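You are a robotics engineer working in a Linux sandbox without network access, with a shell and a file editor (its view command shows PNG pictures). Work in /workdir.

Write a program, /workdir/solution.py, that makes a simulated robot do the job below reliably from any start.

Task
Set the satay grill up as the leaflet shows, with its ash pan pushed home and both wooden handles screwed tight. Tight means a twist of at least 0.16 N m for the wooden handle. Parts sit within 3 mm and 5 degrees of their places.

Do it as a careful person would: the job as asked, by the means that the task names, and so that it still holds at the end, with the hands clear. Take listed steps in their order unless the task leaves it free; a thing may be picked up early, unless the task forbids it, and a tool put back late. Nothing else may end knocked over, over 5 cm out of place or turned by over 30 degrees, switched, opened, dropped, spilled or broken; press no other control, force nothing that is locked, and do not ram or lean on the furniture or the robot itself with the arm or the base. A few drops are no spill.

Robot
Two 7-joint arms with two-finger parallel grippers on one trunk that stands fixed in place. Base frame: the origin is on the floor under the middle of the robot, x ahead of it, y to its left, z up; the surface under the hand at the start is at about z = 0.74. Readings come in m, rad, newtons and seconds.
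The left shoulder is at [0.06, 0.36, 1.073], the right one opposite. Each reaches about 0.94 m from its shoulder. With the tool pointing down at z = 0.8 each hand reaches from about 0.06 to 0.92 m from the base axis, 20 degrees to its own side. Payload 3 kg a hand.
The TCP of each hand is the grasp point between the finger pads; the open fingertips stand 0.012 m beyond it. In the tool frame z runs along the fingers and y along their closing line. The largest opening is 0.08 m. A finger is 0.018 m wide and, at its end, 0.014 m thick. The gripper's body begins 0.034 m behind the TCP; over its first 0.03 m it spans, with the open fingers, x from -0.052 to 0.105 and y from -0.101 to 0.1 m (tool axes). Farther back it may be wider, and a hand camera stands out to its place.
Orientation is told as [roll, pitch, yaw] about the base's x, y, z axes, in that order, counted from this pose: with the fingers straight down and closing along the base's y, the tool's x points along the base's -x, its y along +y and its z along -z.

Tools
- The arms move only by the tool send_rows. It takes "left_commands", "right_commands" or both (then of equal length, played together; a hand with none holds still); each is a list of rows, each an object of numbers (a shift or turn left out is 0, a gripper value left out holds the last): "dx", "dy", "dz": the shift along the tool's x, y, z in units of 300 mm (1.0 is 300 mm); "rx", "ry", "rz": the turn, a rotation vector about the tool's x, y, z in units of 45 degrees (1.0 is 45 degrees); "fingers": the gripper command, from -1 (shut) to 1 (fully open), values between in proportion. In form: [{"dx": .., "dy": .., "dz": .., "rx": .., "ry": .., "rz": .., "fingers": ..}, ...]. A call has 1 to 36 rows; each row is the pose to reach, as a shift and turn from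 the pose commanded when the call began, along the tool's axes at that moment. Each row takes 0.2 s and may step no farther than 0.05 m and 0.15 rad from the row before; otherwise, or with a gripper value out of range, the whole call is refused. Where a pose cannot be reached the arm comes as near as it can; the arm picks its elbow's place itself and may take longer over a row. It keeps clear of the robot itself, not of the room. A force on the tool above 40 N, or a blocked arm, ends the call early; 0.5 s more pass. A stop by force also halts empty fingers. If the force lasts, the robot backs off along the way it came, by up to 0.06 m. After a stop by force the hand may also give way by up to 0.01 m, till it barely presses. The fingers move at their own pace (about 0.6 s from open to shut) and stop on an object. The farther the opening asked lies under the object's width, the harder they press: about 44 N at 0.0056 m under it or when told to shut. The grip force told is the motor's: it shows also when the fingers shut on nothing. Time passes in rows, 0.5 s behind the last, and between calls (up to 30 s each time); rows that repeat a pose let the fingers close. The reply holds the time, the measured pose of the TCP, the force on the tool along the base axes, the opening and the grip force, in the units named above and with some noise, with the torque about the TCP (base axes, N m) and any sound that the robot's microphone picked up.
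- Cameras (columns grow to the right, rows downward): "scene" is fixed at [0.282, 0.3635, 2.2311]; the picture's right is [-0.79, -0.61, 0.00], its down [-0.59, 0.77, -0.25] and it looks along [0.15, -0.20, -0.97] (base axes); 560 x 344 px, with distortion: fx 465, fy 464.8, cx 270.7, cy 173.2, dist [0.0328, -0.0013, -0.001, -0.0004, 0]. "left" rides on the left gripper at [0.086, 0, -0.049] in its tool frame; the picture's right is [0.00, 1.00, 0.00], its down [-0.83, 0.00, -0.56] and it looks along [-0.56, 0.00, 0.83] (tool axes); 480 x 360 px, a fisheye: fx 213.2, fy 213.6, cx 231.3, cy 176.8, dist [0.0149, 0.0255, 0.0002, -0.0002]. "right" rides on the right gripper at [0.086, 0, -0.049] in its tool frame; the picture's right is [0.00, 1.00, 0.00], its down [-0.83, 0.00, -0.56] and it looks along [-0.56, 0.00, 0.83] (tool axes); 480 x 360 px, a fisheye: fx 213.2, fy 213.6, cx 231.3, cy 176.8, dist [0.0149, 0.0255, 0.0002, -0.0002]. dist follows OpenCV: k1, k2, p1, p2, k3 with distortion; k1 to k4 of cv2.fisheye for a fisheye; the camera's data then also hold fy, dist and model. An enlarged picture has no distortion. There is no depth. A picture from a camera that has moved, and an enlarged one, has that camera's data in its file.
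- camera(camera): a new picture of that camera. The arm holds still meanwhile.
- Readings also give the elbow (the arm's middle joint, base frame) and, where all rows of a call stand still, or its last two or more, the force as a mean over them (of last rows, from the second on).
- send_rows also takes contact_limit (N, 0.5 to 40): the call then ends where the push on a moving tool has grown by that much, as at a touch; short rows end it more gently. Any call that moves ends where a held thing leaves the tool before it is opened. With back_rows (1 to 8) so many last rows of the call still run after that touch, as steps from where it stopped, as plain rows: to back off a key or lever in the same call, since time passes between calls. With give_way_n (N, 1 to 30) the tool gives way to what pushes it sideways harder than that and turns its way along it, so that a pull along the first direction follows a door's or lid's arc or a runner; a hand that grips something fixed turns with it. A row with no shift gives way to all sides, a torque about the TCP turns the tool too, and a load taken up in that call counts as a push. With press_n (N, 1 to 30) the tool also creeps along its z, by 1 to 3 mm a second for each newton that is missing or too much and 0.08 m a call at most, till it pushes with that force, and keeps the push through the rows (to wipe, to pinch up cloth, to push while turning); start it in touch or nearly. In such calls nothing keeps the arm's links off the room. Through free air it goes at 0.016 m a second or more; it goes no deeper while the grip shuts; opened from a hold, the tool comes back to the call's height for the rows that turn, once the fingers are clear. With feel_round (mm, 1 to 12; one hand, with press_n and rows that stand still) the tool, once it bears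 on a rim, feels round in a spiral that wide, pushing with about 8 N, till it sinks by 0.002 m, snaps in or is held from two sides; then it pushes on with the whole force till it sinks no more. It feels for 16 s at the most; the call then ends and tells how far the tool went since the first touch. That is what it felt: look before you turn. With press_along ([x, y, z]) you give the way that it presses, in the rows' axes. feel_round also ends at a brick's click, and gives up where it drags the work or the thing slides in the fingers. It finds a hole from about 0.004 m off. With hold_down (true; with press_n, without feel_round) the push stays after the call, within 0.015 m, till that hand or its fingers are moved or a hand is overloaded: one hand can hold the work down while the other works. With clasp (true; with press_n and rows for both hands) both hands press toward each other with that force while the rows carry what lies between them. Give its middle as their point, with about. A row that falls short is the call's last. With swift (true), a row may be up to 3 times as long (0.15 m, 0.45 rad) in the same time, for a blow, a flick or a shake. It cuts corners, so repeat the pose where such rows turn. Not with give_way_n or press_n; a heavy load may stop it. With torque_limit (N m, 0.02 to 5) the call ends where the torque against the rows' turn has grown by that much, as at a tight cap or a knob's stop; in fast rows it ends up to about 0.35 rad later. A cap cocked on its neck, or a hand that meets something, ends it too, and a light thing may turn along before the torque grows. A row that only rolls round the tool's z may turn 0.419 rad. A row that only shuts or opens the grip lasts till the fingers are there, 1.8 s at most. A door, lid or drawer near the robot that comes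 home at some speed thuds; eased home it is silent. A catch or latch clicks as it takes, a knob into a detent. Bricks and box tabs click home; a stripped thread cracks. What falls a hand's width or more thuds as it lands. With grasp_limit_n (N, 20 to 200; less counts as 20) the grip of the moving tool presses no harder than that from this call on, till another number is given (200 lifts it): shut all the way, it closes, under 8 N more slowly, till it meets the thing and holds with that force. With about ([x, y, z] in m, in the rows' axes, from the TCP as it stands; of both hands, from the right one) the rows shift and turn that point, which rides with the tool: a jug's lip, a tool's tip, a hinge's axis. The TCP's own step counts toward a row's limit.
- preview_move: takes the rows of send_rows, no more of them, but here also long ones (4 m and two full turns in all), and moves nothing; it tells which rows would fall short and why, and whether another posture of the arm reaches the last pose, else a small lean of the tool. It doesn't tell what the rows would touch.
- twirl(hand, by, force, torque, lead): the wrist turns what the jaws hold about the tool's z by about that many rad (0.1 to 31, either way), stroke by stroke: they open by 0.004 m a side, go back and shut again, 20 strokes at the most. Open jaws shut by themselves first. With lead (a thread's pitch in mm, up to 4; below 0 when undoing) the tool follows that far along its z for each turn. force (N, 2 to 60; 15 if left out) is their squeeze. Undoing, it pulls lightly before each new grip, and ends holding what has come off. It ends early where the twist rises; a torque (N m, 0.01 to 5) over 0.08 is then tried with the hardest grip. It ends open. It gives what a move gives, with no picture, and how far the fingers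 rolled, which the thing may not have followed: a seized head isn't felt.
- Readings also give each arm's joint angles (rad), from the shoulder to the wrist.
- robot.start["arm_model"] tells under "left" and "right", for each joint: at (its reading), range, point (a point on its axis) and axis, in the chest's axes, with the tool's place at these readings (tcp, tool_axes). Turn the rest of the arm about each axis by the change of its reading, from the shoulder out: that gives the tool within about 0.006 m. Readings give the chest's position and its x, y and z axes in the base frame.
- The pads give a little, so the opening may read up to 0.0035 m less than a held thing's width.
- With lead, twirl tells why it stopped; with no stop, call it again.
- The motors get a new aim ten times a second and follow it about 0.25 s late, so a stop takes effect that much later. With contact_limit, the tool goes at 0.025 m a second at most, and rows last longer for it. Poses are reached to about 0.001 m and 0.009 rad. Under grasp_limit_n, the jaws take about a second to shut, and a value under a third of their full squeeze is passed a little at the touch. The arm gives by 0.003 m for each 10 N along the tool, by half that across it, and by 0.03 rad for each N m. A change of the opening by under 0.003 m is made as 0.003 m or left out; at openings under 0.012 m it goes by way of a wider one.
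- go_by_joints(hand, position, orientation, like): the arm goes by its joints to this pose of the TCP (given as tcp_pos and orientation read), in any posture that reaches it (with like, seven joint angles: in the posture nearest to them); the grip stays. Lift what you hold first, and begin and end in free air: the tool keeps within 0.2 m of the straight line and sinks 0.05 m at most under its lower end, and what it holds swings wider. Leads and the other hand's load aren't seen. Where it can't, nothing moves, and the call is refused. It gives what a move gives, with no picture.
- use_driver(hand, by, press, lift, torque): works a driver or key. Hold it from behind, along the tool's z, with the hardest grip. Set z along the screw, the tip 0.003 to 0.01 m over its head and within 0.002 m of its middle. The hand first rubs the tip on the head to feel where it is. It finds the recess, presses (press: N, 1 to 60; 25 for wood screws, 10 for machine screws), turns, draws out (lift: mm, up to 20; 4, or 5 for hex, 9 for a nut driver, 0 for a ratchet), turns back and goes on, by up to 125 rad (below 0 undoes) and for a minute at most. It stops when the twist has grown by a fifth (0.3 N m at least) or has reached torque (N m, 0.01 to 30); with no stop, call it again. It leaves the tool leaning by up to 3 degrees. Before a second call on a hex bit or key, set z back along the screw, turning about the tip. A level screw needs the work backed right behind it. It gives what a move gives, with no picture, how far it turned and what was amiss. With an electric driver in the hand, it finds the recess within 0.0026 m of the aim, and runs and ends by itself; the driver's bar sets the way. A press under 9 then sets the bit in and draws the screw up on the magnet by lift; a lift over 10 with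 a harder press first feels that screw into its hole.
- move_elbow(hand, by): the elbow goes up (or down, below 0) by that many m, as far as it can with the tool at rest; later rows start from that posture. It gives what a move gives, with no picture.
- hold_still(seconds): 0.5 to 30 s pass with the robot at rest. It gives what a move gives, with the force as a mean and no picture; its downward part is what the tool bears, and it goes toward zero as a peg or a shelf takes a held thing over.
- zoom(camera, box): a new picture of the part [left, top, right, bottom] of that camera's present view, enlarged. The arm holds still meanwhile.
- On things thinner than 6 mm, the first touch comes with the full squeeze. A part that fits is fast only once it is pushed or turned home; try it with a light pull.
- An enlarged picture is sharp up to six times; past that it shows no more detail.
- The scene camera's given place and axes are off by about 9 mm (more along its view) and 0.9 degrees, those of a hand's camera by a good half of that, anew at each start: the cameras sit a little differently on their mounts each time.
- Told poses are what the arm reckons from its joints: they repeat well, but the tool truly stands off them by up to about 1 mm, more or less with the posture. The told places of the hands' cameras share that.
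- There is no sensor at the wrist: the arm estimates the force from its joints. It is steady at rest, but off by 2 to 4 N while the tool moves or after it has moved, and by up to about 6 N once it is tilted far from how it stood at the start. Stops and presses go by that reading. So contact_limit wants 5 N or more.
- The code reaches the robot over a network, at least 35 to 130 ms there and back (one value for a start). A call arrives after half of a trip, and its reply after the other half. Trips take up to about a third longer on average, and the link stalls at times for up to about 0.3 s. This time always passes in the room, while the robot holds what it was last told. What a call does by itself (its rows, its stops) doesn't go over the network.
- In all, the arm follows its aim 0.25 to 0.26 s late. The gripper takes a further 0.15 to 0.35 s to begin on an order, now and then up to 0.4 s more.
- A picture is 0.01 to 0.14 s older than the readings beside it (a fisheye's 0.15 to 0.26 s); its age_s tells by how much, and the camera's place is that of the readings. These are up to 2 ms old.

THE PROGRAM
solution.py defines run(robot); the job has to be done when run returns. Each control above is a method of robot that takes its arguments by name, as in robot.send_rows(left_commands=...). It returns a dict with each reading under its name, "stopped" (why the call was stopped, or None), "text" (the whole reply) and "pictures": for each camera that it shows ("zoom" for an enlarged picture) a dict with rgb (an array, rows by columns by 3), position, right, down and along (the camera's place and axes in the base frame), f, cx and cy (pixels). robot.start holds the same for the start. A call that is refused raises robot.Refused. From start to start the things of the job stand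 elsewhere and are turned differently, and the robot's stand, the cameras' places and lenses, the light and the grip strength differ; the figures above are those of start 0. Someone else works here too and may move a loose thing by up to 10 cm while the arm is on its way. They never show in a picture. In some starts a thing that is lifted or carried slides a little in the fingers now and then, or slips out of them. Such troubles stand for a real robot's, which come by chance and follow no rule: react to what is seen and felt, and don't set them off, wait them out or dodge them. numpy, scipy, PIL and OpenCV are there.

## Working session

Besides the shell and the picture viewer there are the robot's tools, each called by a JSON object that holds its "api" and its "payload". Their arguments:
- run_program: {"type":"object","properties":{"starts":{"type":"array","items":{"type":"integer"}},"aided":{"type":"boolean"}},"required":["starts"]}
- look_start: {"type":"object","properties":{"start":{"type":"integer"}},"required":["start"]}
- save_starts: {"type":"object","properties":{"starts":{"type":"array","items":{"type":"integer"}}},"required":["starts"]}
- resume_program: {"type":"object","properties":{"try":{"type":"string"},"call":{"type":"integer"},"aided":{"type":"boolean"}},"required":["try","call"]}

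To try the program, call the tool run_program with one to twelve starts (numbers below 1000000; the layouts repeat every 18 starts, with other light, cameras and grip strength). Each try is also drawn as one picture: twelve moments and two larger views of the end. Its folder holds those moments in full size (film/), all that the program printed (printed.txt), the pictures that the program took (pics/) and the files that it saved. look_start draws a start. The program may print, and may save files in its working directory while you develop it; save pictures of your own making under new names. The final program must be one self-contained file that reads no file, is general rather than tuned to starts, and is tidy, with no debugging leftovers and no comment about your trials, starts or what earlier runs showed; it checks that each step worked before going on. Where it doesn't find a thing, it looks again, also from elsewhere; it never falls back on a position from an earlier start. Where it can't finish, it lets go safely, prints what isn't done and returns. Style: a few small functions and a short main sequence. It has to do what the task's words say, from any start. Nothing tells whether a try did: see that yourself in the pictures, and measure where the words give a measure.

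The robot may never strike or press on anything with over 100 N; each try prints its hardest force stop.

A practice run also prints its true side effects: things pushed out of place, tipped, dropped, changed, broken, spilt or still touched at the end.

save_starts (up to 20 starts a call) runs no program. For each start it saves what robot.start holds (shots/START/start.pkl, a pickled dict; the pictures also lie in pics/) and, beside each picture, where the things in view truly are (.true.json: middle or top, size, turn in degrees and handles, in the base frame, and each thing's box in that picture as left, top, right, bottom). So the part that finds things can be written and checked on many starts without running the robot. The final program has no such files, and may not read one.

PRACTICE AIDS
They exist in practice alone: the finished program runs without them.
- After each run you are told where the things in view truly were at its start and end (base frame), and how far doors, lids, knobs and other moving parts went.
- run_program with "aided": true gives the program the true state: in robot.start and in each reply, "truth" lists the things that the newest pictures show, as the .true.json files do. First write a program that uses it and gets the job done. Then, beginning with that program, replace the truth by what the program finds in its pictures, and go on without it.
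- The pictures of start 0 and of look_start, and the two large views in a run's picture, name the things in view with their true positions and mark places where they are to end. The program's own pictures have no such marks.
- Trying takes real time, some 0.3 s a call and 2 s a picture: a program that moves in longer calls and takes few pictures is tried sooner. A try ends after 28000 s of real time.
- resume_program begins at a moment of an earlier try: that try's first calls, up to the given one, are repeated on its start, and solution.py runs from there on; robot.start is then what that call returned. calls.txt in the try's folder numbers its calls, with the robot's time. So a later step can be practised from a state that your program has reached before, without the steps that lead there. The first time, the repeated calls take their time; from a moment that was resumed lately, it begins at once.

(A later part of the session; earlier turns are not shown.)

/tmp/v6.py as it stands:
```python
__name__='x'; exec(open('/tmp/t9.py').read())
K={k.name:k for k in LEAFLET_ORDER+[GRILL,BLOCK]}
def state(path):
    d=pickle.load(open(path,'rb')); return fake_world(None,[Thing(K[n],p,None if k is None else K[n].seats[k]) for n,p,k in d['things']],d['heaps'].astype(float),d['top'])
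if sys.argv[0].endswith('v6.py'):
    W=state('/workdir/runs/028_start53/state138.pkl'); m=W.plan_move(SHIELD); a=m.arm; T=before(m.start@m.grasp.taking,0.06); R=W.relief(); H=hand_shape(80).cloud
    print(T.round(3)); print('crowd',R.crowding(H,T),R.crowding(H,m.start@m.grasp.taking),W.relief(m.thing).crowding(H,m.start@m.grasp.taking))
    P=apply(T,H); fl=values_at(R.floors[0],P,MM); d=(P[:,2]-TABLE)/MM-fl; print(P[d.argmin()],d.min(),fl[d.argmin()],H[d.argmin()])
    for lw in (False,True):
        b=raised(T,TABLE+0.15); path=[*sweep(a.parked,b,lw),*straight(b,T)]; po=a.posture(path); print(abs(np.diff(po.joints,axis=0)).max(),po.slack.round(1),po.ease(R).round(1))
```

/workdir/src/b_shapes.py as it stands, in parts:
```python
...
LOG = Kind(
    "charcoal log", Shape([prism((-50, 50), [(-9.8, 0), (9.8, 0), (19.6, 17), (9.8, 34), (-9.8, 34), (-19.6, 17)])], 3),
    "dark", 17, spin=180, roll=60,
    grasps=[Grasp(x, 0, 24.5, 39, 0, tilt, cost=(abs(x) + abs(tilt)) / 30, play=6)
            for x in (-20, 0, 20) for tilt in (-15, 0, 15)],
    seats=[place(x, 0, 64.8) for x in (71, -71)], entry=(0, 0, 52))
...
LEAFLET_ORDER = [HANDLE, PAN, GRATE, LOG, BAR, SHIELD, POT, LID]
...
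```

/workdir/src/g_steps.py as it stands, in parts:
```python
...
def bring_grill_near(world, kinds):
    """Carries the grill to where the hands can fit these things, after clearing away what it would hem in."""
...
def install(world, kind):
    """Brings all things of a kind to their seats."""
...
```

{"api": "run_program", "payload": {"starts": [216,217,218,219,221,223,224,226,227,228,232,233], "aided": true}}

```text
start 216: the program ran to its end; ended at 971 s after 447 calls; force stops 0; side effects: none; picture: runs/030_start216/film.png
truly, at the start (base frame, m): satay grill middle [0.686, 0.1, 0.798], turned -90.0 degrees; ash pan middle [0.508, 0.099, 0.752], turned -84.0 degrees; fire grate middle [0.668, 0.404, 0.757], turned 1.0 degrees; charcoal log middle [0.488, 0.344, 0.757], turned -89.0 degrees; skewer bar middle [0.828, 0.066, 0.749], turned 89.0 degrees; charcoal log middle [0.559, 0.283, 0.757], turned -106.0 degrees; skewer bar middle [0.676, -0.196, 0.749], turned -173.0 degrees; wind shield middle [0.618, 0.548, 0.788], turned -23.0 degrees; basting pot middle [0.504, -0.063, 0.764], turned -172.0 degrees; basting pot lid middle [0.482, -0.29, 0.755], turned 123.0 degrees; wooden handle middle [0.649, -0.412, 0.756], turned -153.0 degrees; wooden handle middle [0.665, -0.328, 0.756], turned -154.0 degrees; grill leaflet middle [0.999, 0.167, 0.873], turned -90.0 degrees; slotted block middle [0.618, 0.548, 0.753], turned -113.0 degrees
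truly, at the end (base frame, m): satay grill middle [0.607, 0.16, 0.798], turned -100.0 degrees; ash pan middle [0.615, 0.159, 0.786], turned -100.0 degrees; fire grate middle [0.634, 0.155, 0.818], turned -100.0 degrees; charcoal log middle [0.646, 0.226, 0.822], turned -100.0 degrees; skewer bar middle [0.664, 0.146, 0.85], turned 80.0 degrees; charcoal log middle [0.62, 0.085, 0.822], turned 80.0 degrees; skewer bar middle [0.606, 0.161, 0.85], turned -100.0 degrees; wind shield middle [0.69, 0.147, 0.856], turned -100.0 degrees; basting pot middle [0.525, 0.034, 0.822], turned 157.0 degrees; basting pot lid middle [0.526, 0.034, 0.854], turned 63.0 degrees; wooden handle middle [0.67, 0.348, 0.847], turned 81.0 degrees; wooden handle middle [0.601, -0.04, 0.847], turned 168.0 degrees; slotted block middle [0.618, 0.548, 0.753], turned -113.0 degrees
the grill could not be carried (stopped in row 15 (right hand): the held thing left the tool; the commanded pose is now the measured one)

start 217: the program ran to its end; ended at 2349 s after 885 calls; force stops 0; side effects: none; picture: runs/030_start217/film.png
truly, at the start (base frame, m): satay grill middle [0.673, 0.056, 0.798], turned -91.0 degrees; ash pan middle [0.49, 0.062, 0.752], turned -91.0 degrees; fire grate middle [0.687, 0.353, 0.757], turned 2.0 degrees; charcoal log middle [0.44, 0.264, 0.757], turned -54.0 degrees; skewer bar middle [0.603, -0.211, 0.749], turned 174.0 degrees; charcoal log middle [0.526, 0.232, 0.757], turned -95.0 degrees; skewer bar middle [0.634, -0.295, 0.749], turned 10.0 degrees; wind shield middle [0.563, 0.494, 0.788], turned -35.0 degrees; basting pot middle [0.598, -0.409, 0.764], turned -162.0 degrees; basting pot lid middle [0.48, -0.393, 0.755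], turned 54.0 degrees; wooden handle middle [0.52, -0.132, 0.756], turned -51.0 degrees; wooden handle middle [0.757, -0.426, 0.756], turned -169.0 degrees
truly, at the end (base frame, m): satay grill middle [0.576, 0.055, 0.798], turned -100.0 degrees; ash pan middle [0.585, 0.053, 0.786], turned -100.0 degrees; fire grate middle [0.605, 0.05, 0.818], turned -100.0 degrees; charcoal log middle [0.617, 0.12, 0.822], turned -100.0 degrees; skewer bar middle [0.634, 0.044, 0.85], turned 80.0 degrees; charcoal log middle [0.593, -0.02, 0.822], turned -100.0 degrees; skewer bar middle [0.575, 0.054, 0.85], turned 80.0 degrees; wind shield middle [0.563, 0.494, 0.788], turned -35.0 degrees; basting pot middle [0.598, -0.409, 0.764], turned -162.0 degrees; basting pot lid middle [0.48, -0.393, 0.755], turned 54.0 degrees; wooden handle middle [0.639, 0.244, 0.847], turned -86.0 degrees; wooden handle middle [0.57, -0.144, 0.847], turned -62.0 degrees; grill leaflet middle [0.941, 0.044, 0.873], turned -91.0 degrees; slotted block middle [0.563, 0.494, 0.753], turned -125.0 degrees; satay tray middle [0.92, -0.4, 0.751], turned -93.0 degrees
the right hand did not get where it was sent (stopped in row 3 (right hand): the held thing left the tool; the commanded pose is now the measured one)
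the fingers missed the wind shield
the fingers missed the wind shield
the fingers missed the wind shield
the fingers missed the wind shield
the fingers missed the wind shield
the fingers missed the wind shield
the fingers missed the wind shield
the fingers missed the wind shield
the fingers missed the wind shield
the fingers missed the wind shield
the fingers missed the wind shield
the fingers missed the wind shield
the fingers missed the wind shield
not done: wind shield, basting pot, pot lid

start 218: the program ran to its end; ended at 862 s after 408 calls; force stops 0; side effects: none; picture: runs/030_start218/film.png
truly, at the start (base frame, m): satay grill middle [0.793, 0.162, 0.798], turned -97.0 degrees; ash pan middle [0.547, 0.136, 0.752], turned 97.0 degrees; fire grate middle [0.668, 0.461, 0.757], turned 0.0 degrees; charcoal log middle [0.542, 0.319, 0.757], turned -108.0 degrees; skewer bar middle [0.743, -0.106, 0.749], turned -4.0 degrees; charcoal log middle [0.618, 0.34, 0.757], turned -91.0 degrees; skewer bar middle [0.734, -0.177, 0.749], turned -1.0 degrees; wind shield middle [0.702, 0.575, 0.788], turned 12.0 degrees; basting pot middle [0.557, -0.014, 0.764], turned 179.0 degrees; basting pot lid middle [0.646, -0.231, 0.755], turned -1.0 degrees; wooden handle middle [0.519, -0.216, 0.756], turned 30.0 degrees; wooden handle middle [0.7, -0.339, 0.756], turned -104.0 degrees
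truly, at the end (base frame, m): satay grill middle [0.727, 0.14, 0.798], turned -90.0 degrees; ash pan middle [0.737, 0.139, 0.786], turned -90.0 degrees; fire grate middle [0.756, 0.139, 0.818], turned -90.0 degrees; charcoal log middle [0.756, 0.211, 0.822], turned -90.0 degrees; skewer bar middle [0.726, 0.137, 0.85], turned -90.0 degrees; charcoal log middle [0.756, 0.069, 0.822], turned -90.0 degrees; skewer bar middle [0.786, 0.139, 0.85], turned 90.0 degrees; wind shield middle [0.81, 0.138, 0.856], turned -90.0 degrees; basting pot middle [0.668, 0.002, 0.822], turned -170.0 degrees; basting pot lid middle [0.668, 0.002, 0.854], turned 85.0 degrees; wooden handle middle [0.756, 0.337, 0.847], turned 156.0 degrees; wooden handle middle [0.756, -0.057, 0.847], turned 61.0 degrees; slotted block middle [0.702, 0.575, 0.753], turned -78.0 degrees

start 219: the program did not end by itself; ended at 572 s after 234 calls; force stops 0; side effects: none; picture: runs/030_start219/film.png
truly, at the start (base frame, m): satay grill middle [0.702, 0.014, 0.798], turned -89.0 degrees; ash pan middle [0.463, 0.04, 0.752], turned -95.0 degrees; fire grate middle [0.591, 0.361, 0.757], turned -4.0 degrees; charcoal log middle [0.412, 0.304, 0.757], turned -98.0 degrees; skewer bar middle [0.662, -0.44, 0.749], turned 57.0 degrees; charcoal log middle [0.529, 0.226, 0.757], turned -98.0 degrees; skewer bar middle [0.57, -0.234, 0.749], turned 1.0 degrees; wind shield middle [0.685, 0.502, 0.788], turned -33.0 degrees; basting pot middle [0.452, -0.138, 0.764], turned -132.0 degrees; basting pot lid middle [0.501, -0.459, 0.755], turned 103.0 degrees; wooden handle middle [0.77, -0.265, 0.756], turned 110.0 degrees; wooden handle middle [0.442, -0.376, 0.756],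 turned -3.0 degrees; grill leaflet middle [0.931, 0.14, 0.873], turned -96.0 degrees
truly, at the end (base frame, m): satay grill middle [0.666, 0.04, 0.798], turned -100.0 degrees; ash pan middle [0.675, 0.038, 0.786], turned -100.0 degrees; fire grate middle [0.694, 0.036, 0.818], turned 80.0 degrees; charcoal log middle [0.708, 0.104, 0.822], turned -100.0 degrees; skewer bar middle [0.662, -0.44, 0.749], turned 57.0 degrees; charcoal log middle [0.683, -0.034, 0.822], turned -100.0 degrees; skewer bar middle [0.57, -0.234, 0.749], turned 1.0 degrees; wind shield middle [0.685, 0.502, 0.788], turned -33.0 degrees; basting pot middle [0.452, -0.138, 0.764], turned -132.0 degrees; basting pot lid middle [0.501, -0.459, 0.755], turned 103.0 degrees; wooden handle middle [0.729, 0.229, 0.847], turned -128.0 degrees; wooden handle middle [0.66, -0.159, 0.847], turned -68.0 degrees; grill leaflet middle [0.931, 0.14, 0.873], turned -96.0 degrees

start 221: the program ran to its end; ended at 987 s after 433 calls; force stops 0; side effects: none; picture: runs/030_start221/film.png
truly, at the start (base frame, m): satay grill middle [0.79, 0.044, 0.798], turned -97.0 degrees; ash pan middle [0.573, 0.066, 0.752], turned 86.0 degrees; fire grate middle [0.696, 0.364, 0.757], turned 1.0 degrees; charcoal log middle [0.537, 0.248, 0.757], turned -80.0 degrees; skewer bar middle [0.711, -0.21, 0.749], turned 0.0 degrees; charcoal log middle [0.621, 0.243, 0.757], turned -80.0 degrees; skewer bar middle [0.652, -0.26, 0.749], turned 1.0 degrees; wind shield middle [0.749, 0.48, 0.788], turned 7.0 degrees; basting pot middle [0.576, -0.152, 0.764], turned 179.0 degrees; basting pot lid middle [0.713, -0.458, 0.755], turned 13.0 degrees; wooden handle middle [0.579, -0.375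, 0.756], turned -65.0 degrees; wooden handle middle [0.681, -0.32, 0.756], turned 13.0 degrees; slotted block middle [0.749, 0.48, 0.753], turned -83.0 degrees
truly, at the end (base frame, m): satay grill middle [0.71, 0.079, 0.798], turned -90.0 degrees; ash pan middle [0.72, 0.079, 0.786], turned -90.0 degrees; fire grate middle [0.738, 0.078, 0.818], turned -90.0 degrees; charcoal log middle [0.74, 0.15, 0.822], turned -90.0 degrees; skewer bar middle [0.77, 0.079, 0.85], turned 90.0 degrees; charcoal log middle [0.739, 0.008, 0.822], turned -90.0 degrees; skewer bar middle [0.709, 0.08, 0.85], turned -90.0 degrees; wind shield middle [0.795, 0.079, 0.856], turned -90.0 degrees; basting pot middle [0.651, -0.059, 0.822], turned 8.0 degrees; basting pot lid middle [0.651, -0.058, 0.854], turned 67.0 degrees; wooden handle middle [0.738, -0.118, 0.847], turned -86.0 degrees; wooden handle middle [0.741, 0.276, 0.847], turned 2.0 degrees; slotted block middle [0.749, 0.48, 0.753], turned -83.0 degrees
the ash pan could not be lined up

start 223: the program ran to its end; ended at 1014 s after 449 calls; force stops 0; side effects: none; picture: runs/030_start223/film.png
truly, at the start (base frame, m): satay grill middle [0.745, 0.122, 0.798], turned 89.0 degrees; ash pan middle [0.544, 0.113, 0.752], turned -88.0 degrees; fire grate middle [0.675, 0.419, 0.757], turned 3.0 degrees; charcoal log middle [0.482, 0.321, 0.757], turned -87.0 degrees; skewer bar middle [0.629, -0.165, 0.749], turned -7.0 degrees; charcoal log middle [0.594, 0.281, 0.757], turned -93.0 degrees; skewer bar middle [0.641, -0.219, 0.749], turned -1.0 degrees; wind shield middle [0.603, 0.544, 0.788], turned 9.0 degrees; basting pot middle [0.521, -0.091, 0.764], turned -9.0 degrees;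 basting pot lid middle [0.579, -0.285, 0.755], turned 116.0 degrees; wooden handle middle [0.709, -0.322, 0.756], turned -19.0 degrees; wooden handle middle [0.76, -0.434, 0.756], turned -55.0 degrees; slotted block middle [0.603, 0.544, 0.753], turned -81.0 degrees
truly, at the end (base frame, m): satay grill middle [0.709, 0.126, 0.798], turned -91.0 degrees; ash pan middle [0.719, 0.126, 0.786], turned -91.0 degrees; fire grate middle [0.739, 0.127, 0.818], turned -91.0 degrees; charcoal log middle [0.74, 0.197, 0.822], turned -91.0 degrees; skewer bar middle [0.708, 0.126, 0.85], turned -90.0 degrees; charcoal log middle [0.738, 0.056, 0.822], turned -91.0 degrees; skewer bar middle [0.769, 0.125, 0.85], turned -91.0 degrees; wind shield middle [0.793, 0.126, 0.856], turned -91.0 degrees; basting pot middle [0.649, -0.01, 0.822], turned -166.0 degrees; basting pot lid middle [0.649, -0.011, 0.854], turned 36.0 degrees; wooden handle middle [0.741, 0.323, 0.847], turned 90.0 degrees; wooden handle middle [0.736, -0.071, 0.847], turned 177.0 degrees; slotted block middle [0.603, 0.544, 0.753], turned -81.0 degrees
the ash pan is no longer where it was

start 224: the program ran to its end; ended at 1067 s after 441 calls; force stops 0; side effects: none; picture: runs/030_start224/film.png
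truly, at the start (base frame, m): satay grill middle [0.73, 0.164, 0.798], turned 87.0 degrees; ash pan middle [0.507, 0.142, 0.752], turned -92.0 degrees; fire grate middle [0.634, 0.467, 0.757], turned 0.0 degrees; charcoal log middle [0.481, 0.312, 0.757], turned 120.0 degrees; skewer bar middle [0.641, -0.113, 0.749], turned 2.0 degrees; charcoal log middle [0.567, 0.34, 0.757], turned -95.0 degrees; skewer bar middle [0.77, -0.307, 0.749], turned 106.0 degrees; wind shield middle [0.715, 0.605, 0.788], turned -17.0 degrees; basting pot middle [0.562, -0.013, 0.764], turned 14.0 degrees; basting pot lid middle [0.496, -0.244, 0.755], turned -1.0 degrees; wooden handle middle [0.669, -0.202, 0.756], turned 149.0 degrees; wooden handle middle [0.582, -0.215, 0.756], turned 37.0 degrees
truly, at the end (base frame, m): satay grill middle [0.71, 0.116, 0.798], turned -100.0 degrees; ash pan middle [0.72, 0.114, 0.786], turned -100.0 degrees; fire grate middle [0.739, 0.111, 0.818], turned -100.0 degrees; charcoal log middle [0.752, 0.18, 0.822], turned 80.0 degrees; skewer bar middle [0.769, 0.106, 0.85], turned 80.0 degrees; charcoal log middle [0.727, 0.04, 0.822], turned -100.0 degrees; skewer bar middle [0.709, 0.115, 0.85], turned -100.0 degrees; wind shield middle [0.792, 0.1, 0.856], turned 80.0 degrees; basting pot middle [0.628, -0.009, 0.822], turned 14.0 degrees; basting pot lid middle [0.629, -0.009, 0.854], turned 75.0 degrees; wooden handle middle [0.773, 0.305, 0.847], turned -6.0 degrees; wooden handle middle [0.704, -0.083, 0.847], turned 171.0 degrees; slotted block middle [0.715, 0.605, 0.753], turned -107.0 degrees
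the left hand did not get where it was sent (stopped in row 6 (left hand): the held thing left the tool; the commanded pose is now the measured one)

start 226: the program ran to its end; ended at 1892 s after 774 calls; force stops 0; side effects: none; picture: runs/030_start226/film.png
truly, at the start (base frame, m): satay grill middle [0.849, 0.037, 0.798], turned 84.0 degrees; ash pan middle [0.622, 0.063, 0.752], turned -86.0 degrees; fire grate middle [0.723, 0.363, 0.757], turned 0.0 degrees; charcoal log middle [0.574, 0.238, 0.757], turned -82.0 degrees; skewer bar middle [0.762, -0.218, 0.749], turned 3.0 degrees; charcoal log middle [0.658, 0.243, 0.757], turned -105.0 degrees; skewer bar middle [0.735, -0.275, 0.749], turned 0.0 degrees; wind shield middle [0.729, 0.475, 0.788], turned 4.0 degrees; basting pot middle [0.592, -0.148, 0.764], turned 104.0 degrees; basting pot lid middle [0.605, -0.37, 0.755], turned -40.0 degrees; wooden handle middle [0.83, -0.388, 0.756], turned -122.0 degrees; wooden handle middle [0.696, -0.337, 0.756], turned 97.0 degrees
truly, at the end (base frame, m): satay grill middle [0.681, 0.09, 0.798], turned -80.0 degrees; ash pan middle [0.691, 0.092, 0.786], turned -80.0 degrees; fire grate middle [0.71, 0.096, 0.818], turned -80.0 degrees; charcoal log middle [0.698, 0.166, 0.822], turned -80.0 degrees; skewer bar middle [0.74, 0.101, 0.85], turned 100.0 degrees; charcoal log middle [0.723, 0.025, 0.822], turned -80.0 degrees; skewer bar middle [0.681, 0.09, 0.85], turned 100.0 degrees; wind shield middle [0.763, 0.105, 0.856], turned -80.0 degrees; basting pot middle [0.648, -0.056, 0.822], turned 19.0 degrees; basting pot lid middle [0.648, -0.055, 0.854], turned 176.0 degrees; wooden handle middle [0.675, 0.289,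 0.847], turned -129.0 degrees; wooden handle middle [0.745, -0.099, 0.847], turned -78.0 degrees; slotted block middle [0.729, 0.475, 0.753], turned -86.0 degrees
the right hand did not get where it was sent (None)
the right hand did not get where it was sent (None)
the right hand did not get where it was sent (None)
the right hand did not get where it was sent (None)
the right hand did not get where it was sent (None)
the right hand did not get where it was sent (None)
the basting pot is no longer where it was

start 227: the program ran to its end; ended at 1355 s after 653 calls; force stops 0; side effects: none; picture: runs/030_start227/film.png
truly, at the start (base frame, m): satay grill middle [0.788, 0.105, 0.798], turned 85.0 degrees; ash pan middle [0.603, 0.117, 0.752], turned -90.0 degrees; fire grate middle [0.704, 0.415, 0.757], turned -3.0 degrees; charcoal log middle [0.511, 0.325, 0.757], turned -86.0 degrees; skewer bar middle [0.664, -0.19, 0.749], turned 0.0 degrees; charcoal log middle [0.586, 0.285, 0.757], turned -94.0 degrees; skewer bar middle [0.685, -0.225, 0.749], turned 0.0 degrees; wind shield middle [0.684, 0.528, 0.788], turned -11.0 degrees; basting pot middle [0.604, -0.108, 0.764], turned 41.0 degrees; basting pot lid middle [0.628, -0.299, 0.755], turned 21.0 degrees; wooden handle middle [0.865, -0.158, 0.756], turned 150.0 degrees; wooden handle middle [0.777, -0.315, 0.756], turned -26.0 degrees
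truly, at the end (base frame, m): satay grill middle [0.697, 0.104, 0.798], turned -91.0 degrees; ash pan middle [0.707, 0.103, 0.786], turned -91.0 degrees; fire grate middle [0.726, 0.104, 0.818], turned -91.0 degrees; charcoal log middle [0.727, 0.175, 0.822], turned -91.0 degrees; skewer bar middle [0.697, 0.105, 0.85], turned 89.0 degrees; charcoal log middle [0.726, 0.033, 0.822], turned -91.0 degrees; skewer bar middle [0.757, 0.104, 0.85], turned -91.0 degrees; wind shield middle [0.781, 0.102, 0.856], turned -91.0 degrees; basting pot middle [0.636, -0.032, 0.822], turned 50.0 degrees; basting pot lid middle [0.636, -0.032, 0.854], turned 89.0 degrees; wooden handle middle [0.73, 0.301, 0.847], turned 8.0 degrees; wooden handle middle [0.722, -0.093, 0.847], turned 79.0 degrees; slotted block middle [0.684, 0.528, 0.753], turned -101.0 degrees
the right hand did not get where it was sent (stopped in row 6 (right hand): the held thing left the tool; the commanded pose is now the measured one)
the left hand did not get where it was sent (stopped in row 9 (left hand): the held thing left the tool; the commanded pose is now the measured one)
the skewer bar did not go into its place

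start 228: the program ran to its end; ended at 772 s after 351 calls; force stops 0; side effects: none; picture: runs/030_start228/film.png
truly, at the start (base frame, m): satay grill middle [0.676, 0.174, 0.798], turned -90.0 degrees; ash pan middle [0.478, 0.159, 0.752], turned -83.0 degrees; fire grate middle [0.601, 0.468, 0.757], turned -1.0 degrees; charcoal log middle [0.429, 0.36, 0.757], turned 21.0 degrees; skewer bar middle [0.743, -0.095, 0.749], turned 3.0 degrees; charcoal log middle [0.526, 0.348, 0.757], turned -88.0 degrees; skewer bar middle [0.561, -0.166, 0.749], turned -1.0 degrees; wind shield middle [0.526, 0.584, 0.788], turned -20.0 degrees; basting pot middle [0.47, -0.035, 0.764], turned -68.0 degrees; basting pot lid middle [0.595, -0.26, 0.755], turned 175.0 degrees; wooden handle middle [0.674, -0.23, 0.756], turned 106.0 degrees; wooden handle middle [0.497, -0.311, 0.756], turned -33.0 degrees; slotted block middle [0.526, 0.584, 0.753], turned -110.0 degrees; grill leaflet middle [0.915, 0.26, 0.873], turned -83.0 degrees
truly, at the end (base frame, m): satay grill middle [0.676, 0.174, 0.798], turned -91.0 degrees; ash pan middle [0.686, 0.173, 0.786], turned -91.0 degrees; fire grate middle [0.704, 0.174, 0.818], turned -90.0 degrees; charcoal log middle [0.707, 0.246, 0.822], turned 90.0 degrees; skewer bar middle [0.736, 0.174, 0.85], turned -90.0 degrees; charcoal log middle [0.706, 0.103, 0.822], turned -90.0 degrees; skewer bar middle [0.676, 0.175, 0.85], turned -90.0 degrees; wind shield middle [0.761, 0.174, 0.856], turned -91.0 degrees; basting pot middle [0.617, 0.037, 0.822], turned 77.0 degrees; basting pot lid middle [0.617, 0.037, 0.854], turned 109.0 degrees; wooden handle middle [0.703, -0.023, 0.847], turned -63.0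 degrees; wooden handle middle [0.707, 0.371, 0.847], turned -58.0 degrees; slotted block middle [0.526, 0.583, 0.753], turned -110.0 degrees

start 232: the program did not end by itself; ended at 784 s after 305 calls; force stops 0; side effects: none; picture: runs/030_start232/film.png
truly, at the start (base frame, m): satay grill middle [0.636, 0.05, 0.798], turned -90.0 degrees; ash pan middle [0.471, 0.027, 0.752], turned -84.0 degrees; fire grate middle [0.566, 0.367, 0.757], turned 2.0 degrees; charcoal log middle [0.43, 0.232, 0.757], turned -102.0 degrees; skewer bar middle [0.585, -0.235, 0.749], turned 0.0 degrees; charcoal log middle [0.52, 0.242, 0.757], turned -84.0 degrees; skewer bar middle [0.585, -0.275, 0.749], turned 0.0 degrees; wind shield middle [0.65, 0.493, 0.788], turned 11.0 degrees; basting pot middle [0.632, -0.419, 0.764], turned 104.0 degrees; basting pot lid middle [0.503, -0.351, 0.755], turned -127.0 degrees; wooden handle middle [0.584, -0.342, 0.756], turned -88.0 degrees; wooden handle middle [0.771, -0.055, 0.756], turned 8.0 degrees
truly, at the end (base frame, m): satay grill middle [0.59, 0.035, 0.798], turned -90.0 degrees; ash pan middle [0.6, 0.034, 0.786], turned -90.0 degrees; fire grate middle [0.619, 0.034, 0.818], turned -90.0 degrees; charcoal log middle [0.62, 0.106, 0.822], turned -89.0 degrees; skewer bar middle [0.585, -0.235, 0.749], turned 0.0 degrees; charcoal log middle [0.62, -0.036, 0.822], turned 90.0 degrees; skewer bar middle [0.585, -0.275, 0.749], turned 0.0 degrees; wind shield middle [0.65, 0.493, 0.788], turned 11.0 degrees; basting pot middle [0.632, -0.419, 0.764], turned 104.0 degrees; basting pot lid middle [0.503, -0.351, 0.755], turned -127.0 degrees; wooden handle middle [0.62, -0.162, 0.847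], turned -89.0 degrees; wooden handle middle [0.619, 0.232, 0.847], turned -62.0 degrees; grill leaflet middle [0.945, -0.003, 0.873], turned -87.0 degrees
the left hand did not get where it was sent (stopped in row 8 (left hand): the held thing left the tool; the commanded pose is now the measured one)

start 233: the program ran to its end; ended at 986 s after 434 calls; force stops 0; side effects: none; picture: runs/030_start233/film.png
truly, at the start (base frame, m): satay grill middle [0.586, 0.2, 0.798], turned -90.0 degrees; ash pan middle [0.419, 0.165, 0.752], turned -89.0 degrees; fire grate middle [0.509, 0.521, 0.757], turned 2.0 degrees; charcoal log middle [0.408, 0.369, 0.757], turned 87.0 degrees; skewer bar middle [0.558, -0.074, 0.749], turned -5.0 degrees; charcoal log middle [0.471, 0.401, 0.757], turned -88.0 degrees; skewer bar middle [0.363, -0.271, 0.749], turned 88.0 degrees; wind shield middle [0.48, 0.641, 0.788], turned -9.0 degrees; basting pot middle [0.711, -0.161, 0.764], turned 126.0 degrees; basting pot lid middle [0.575, -0.315, 0.755], turned -94.0 degrees; wooden handle middle [0.519, -0.16, 0.756], turned -42.0 degrees; wooden handle middle [0.715, 0.172, 0.756], turned 25.0 degrees
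truly, at the end (base frame, m): satay grill middle [0.532, 0.163, 0.798], turned -100.0 degrees; ash pan middle [0.541, 0.16, 0.786], turned -100.0 degrees; fire grate middle [0.56, 0.158, 0.818], turned -100.0 degrees; charcoal log middle [0.574, 0.229, 0.822], turned 80.0 degrees; skewer bar middle [0.59, 0.151, 0.85], turned -100.0 degrees; charcoal log middle [0.548, 0.087, 0.822], turned -100.0 degrees; skewer bar middle [0.531, 0.163, 0.85], turned 80.0 degrees; wind shield middle [0.615, 0.148, 0.856], turned -100.0 degrees; basting pot middle [0.451, 0.037, 0.822], turned -39.0 degrees; basting pot lid middle [0.451, 0.037, 0.854], turned 99.0 degrees; wooden handle middle [0.594, 0.352, 0.847], turned 19.0 degrees; wooden handle middle [0.527, -0.036, 0.847], turned -135.0 degrees; slotted block middle [0.48, 0.64, 0.753], turned -99.0 degrees
the pot lid is no longer where it was
```

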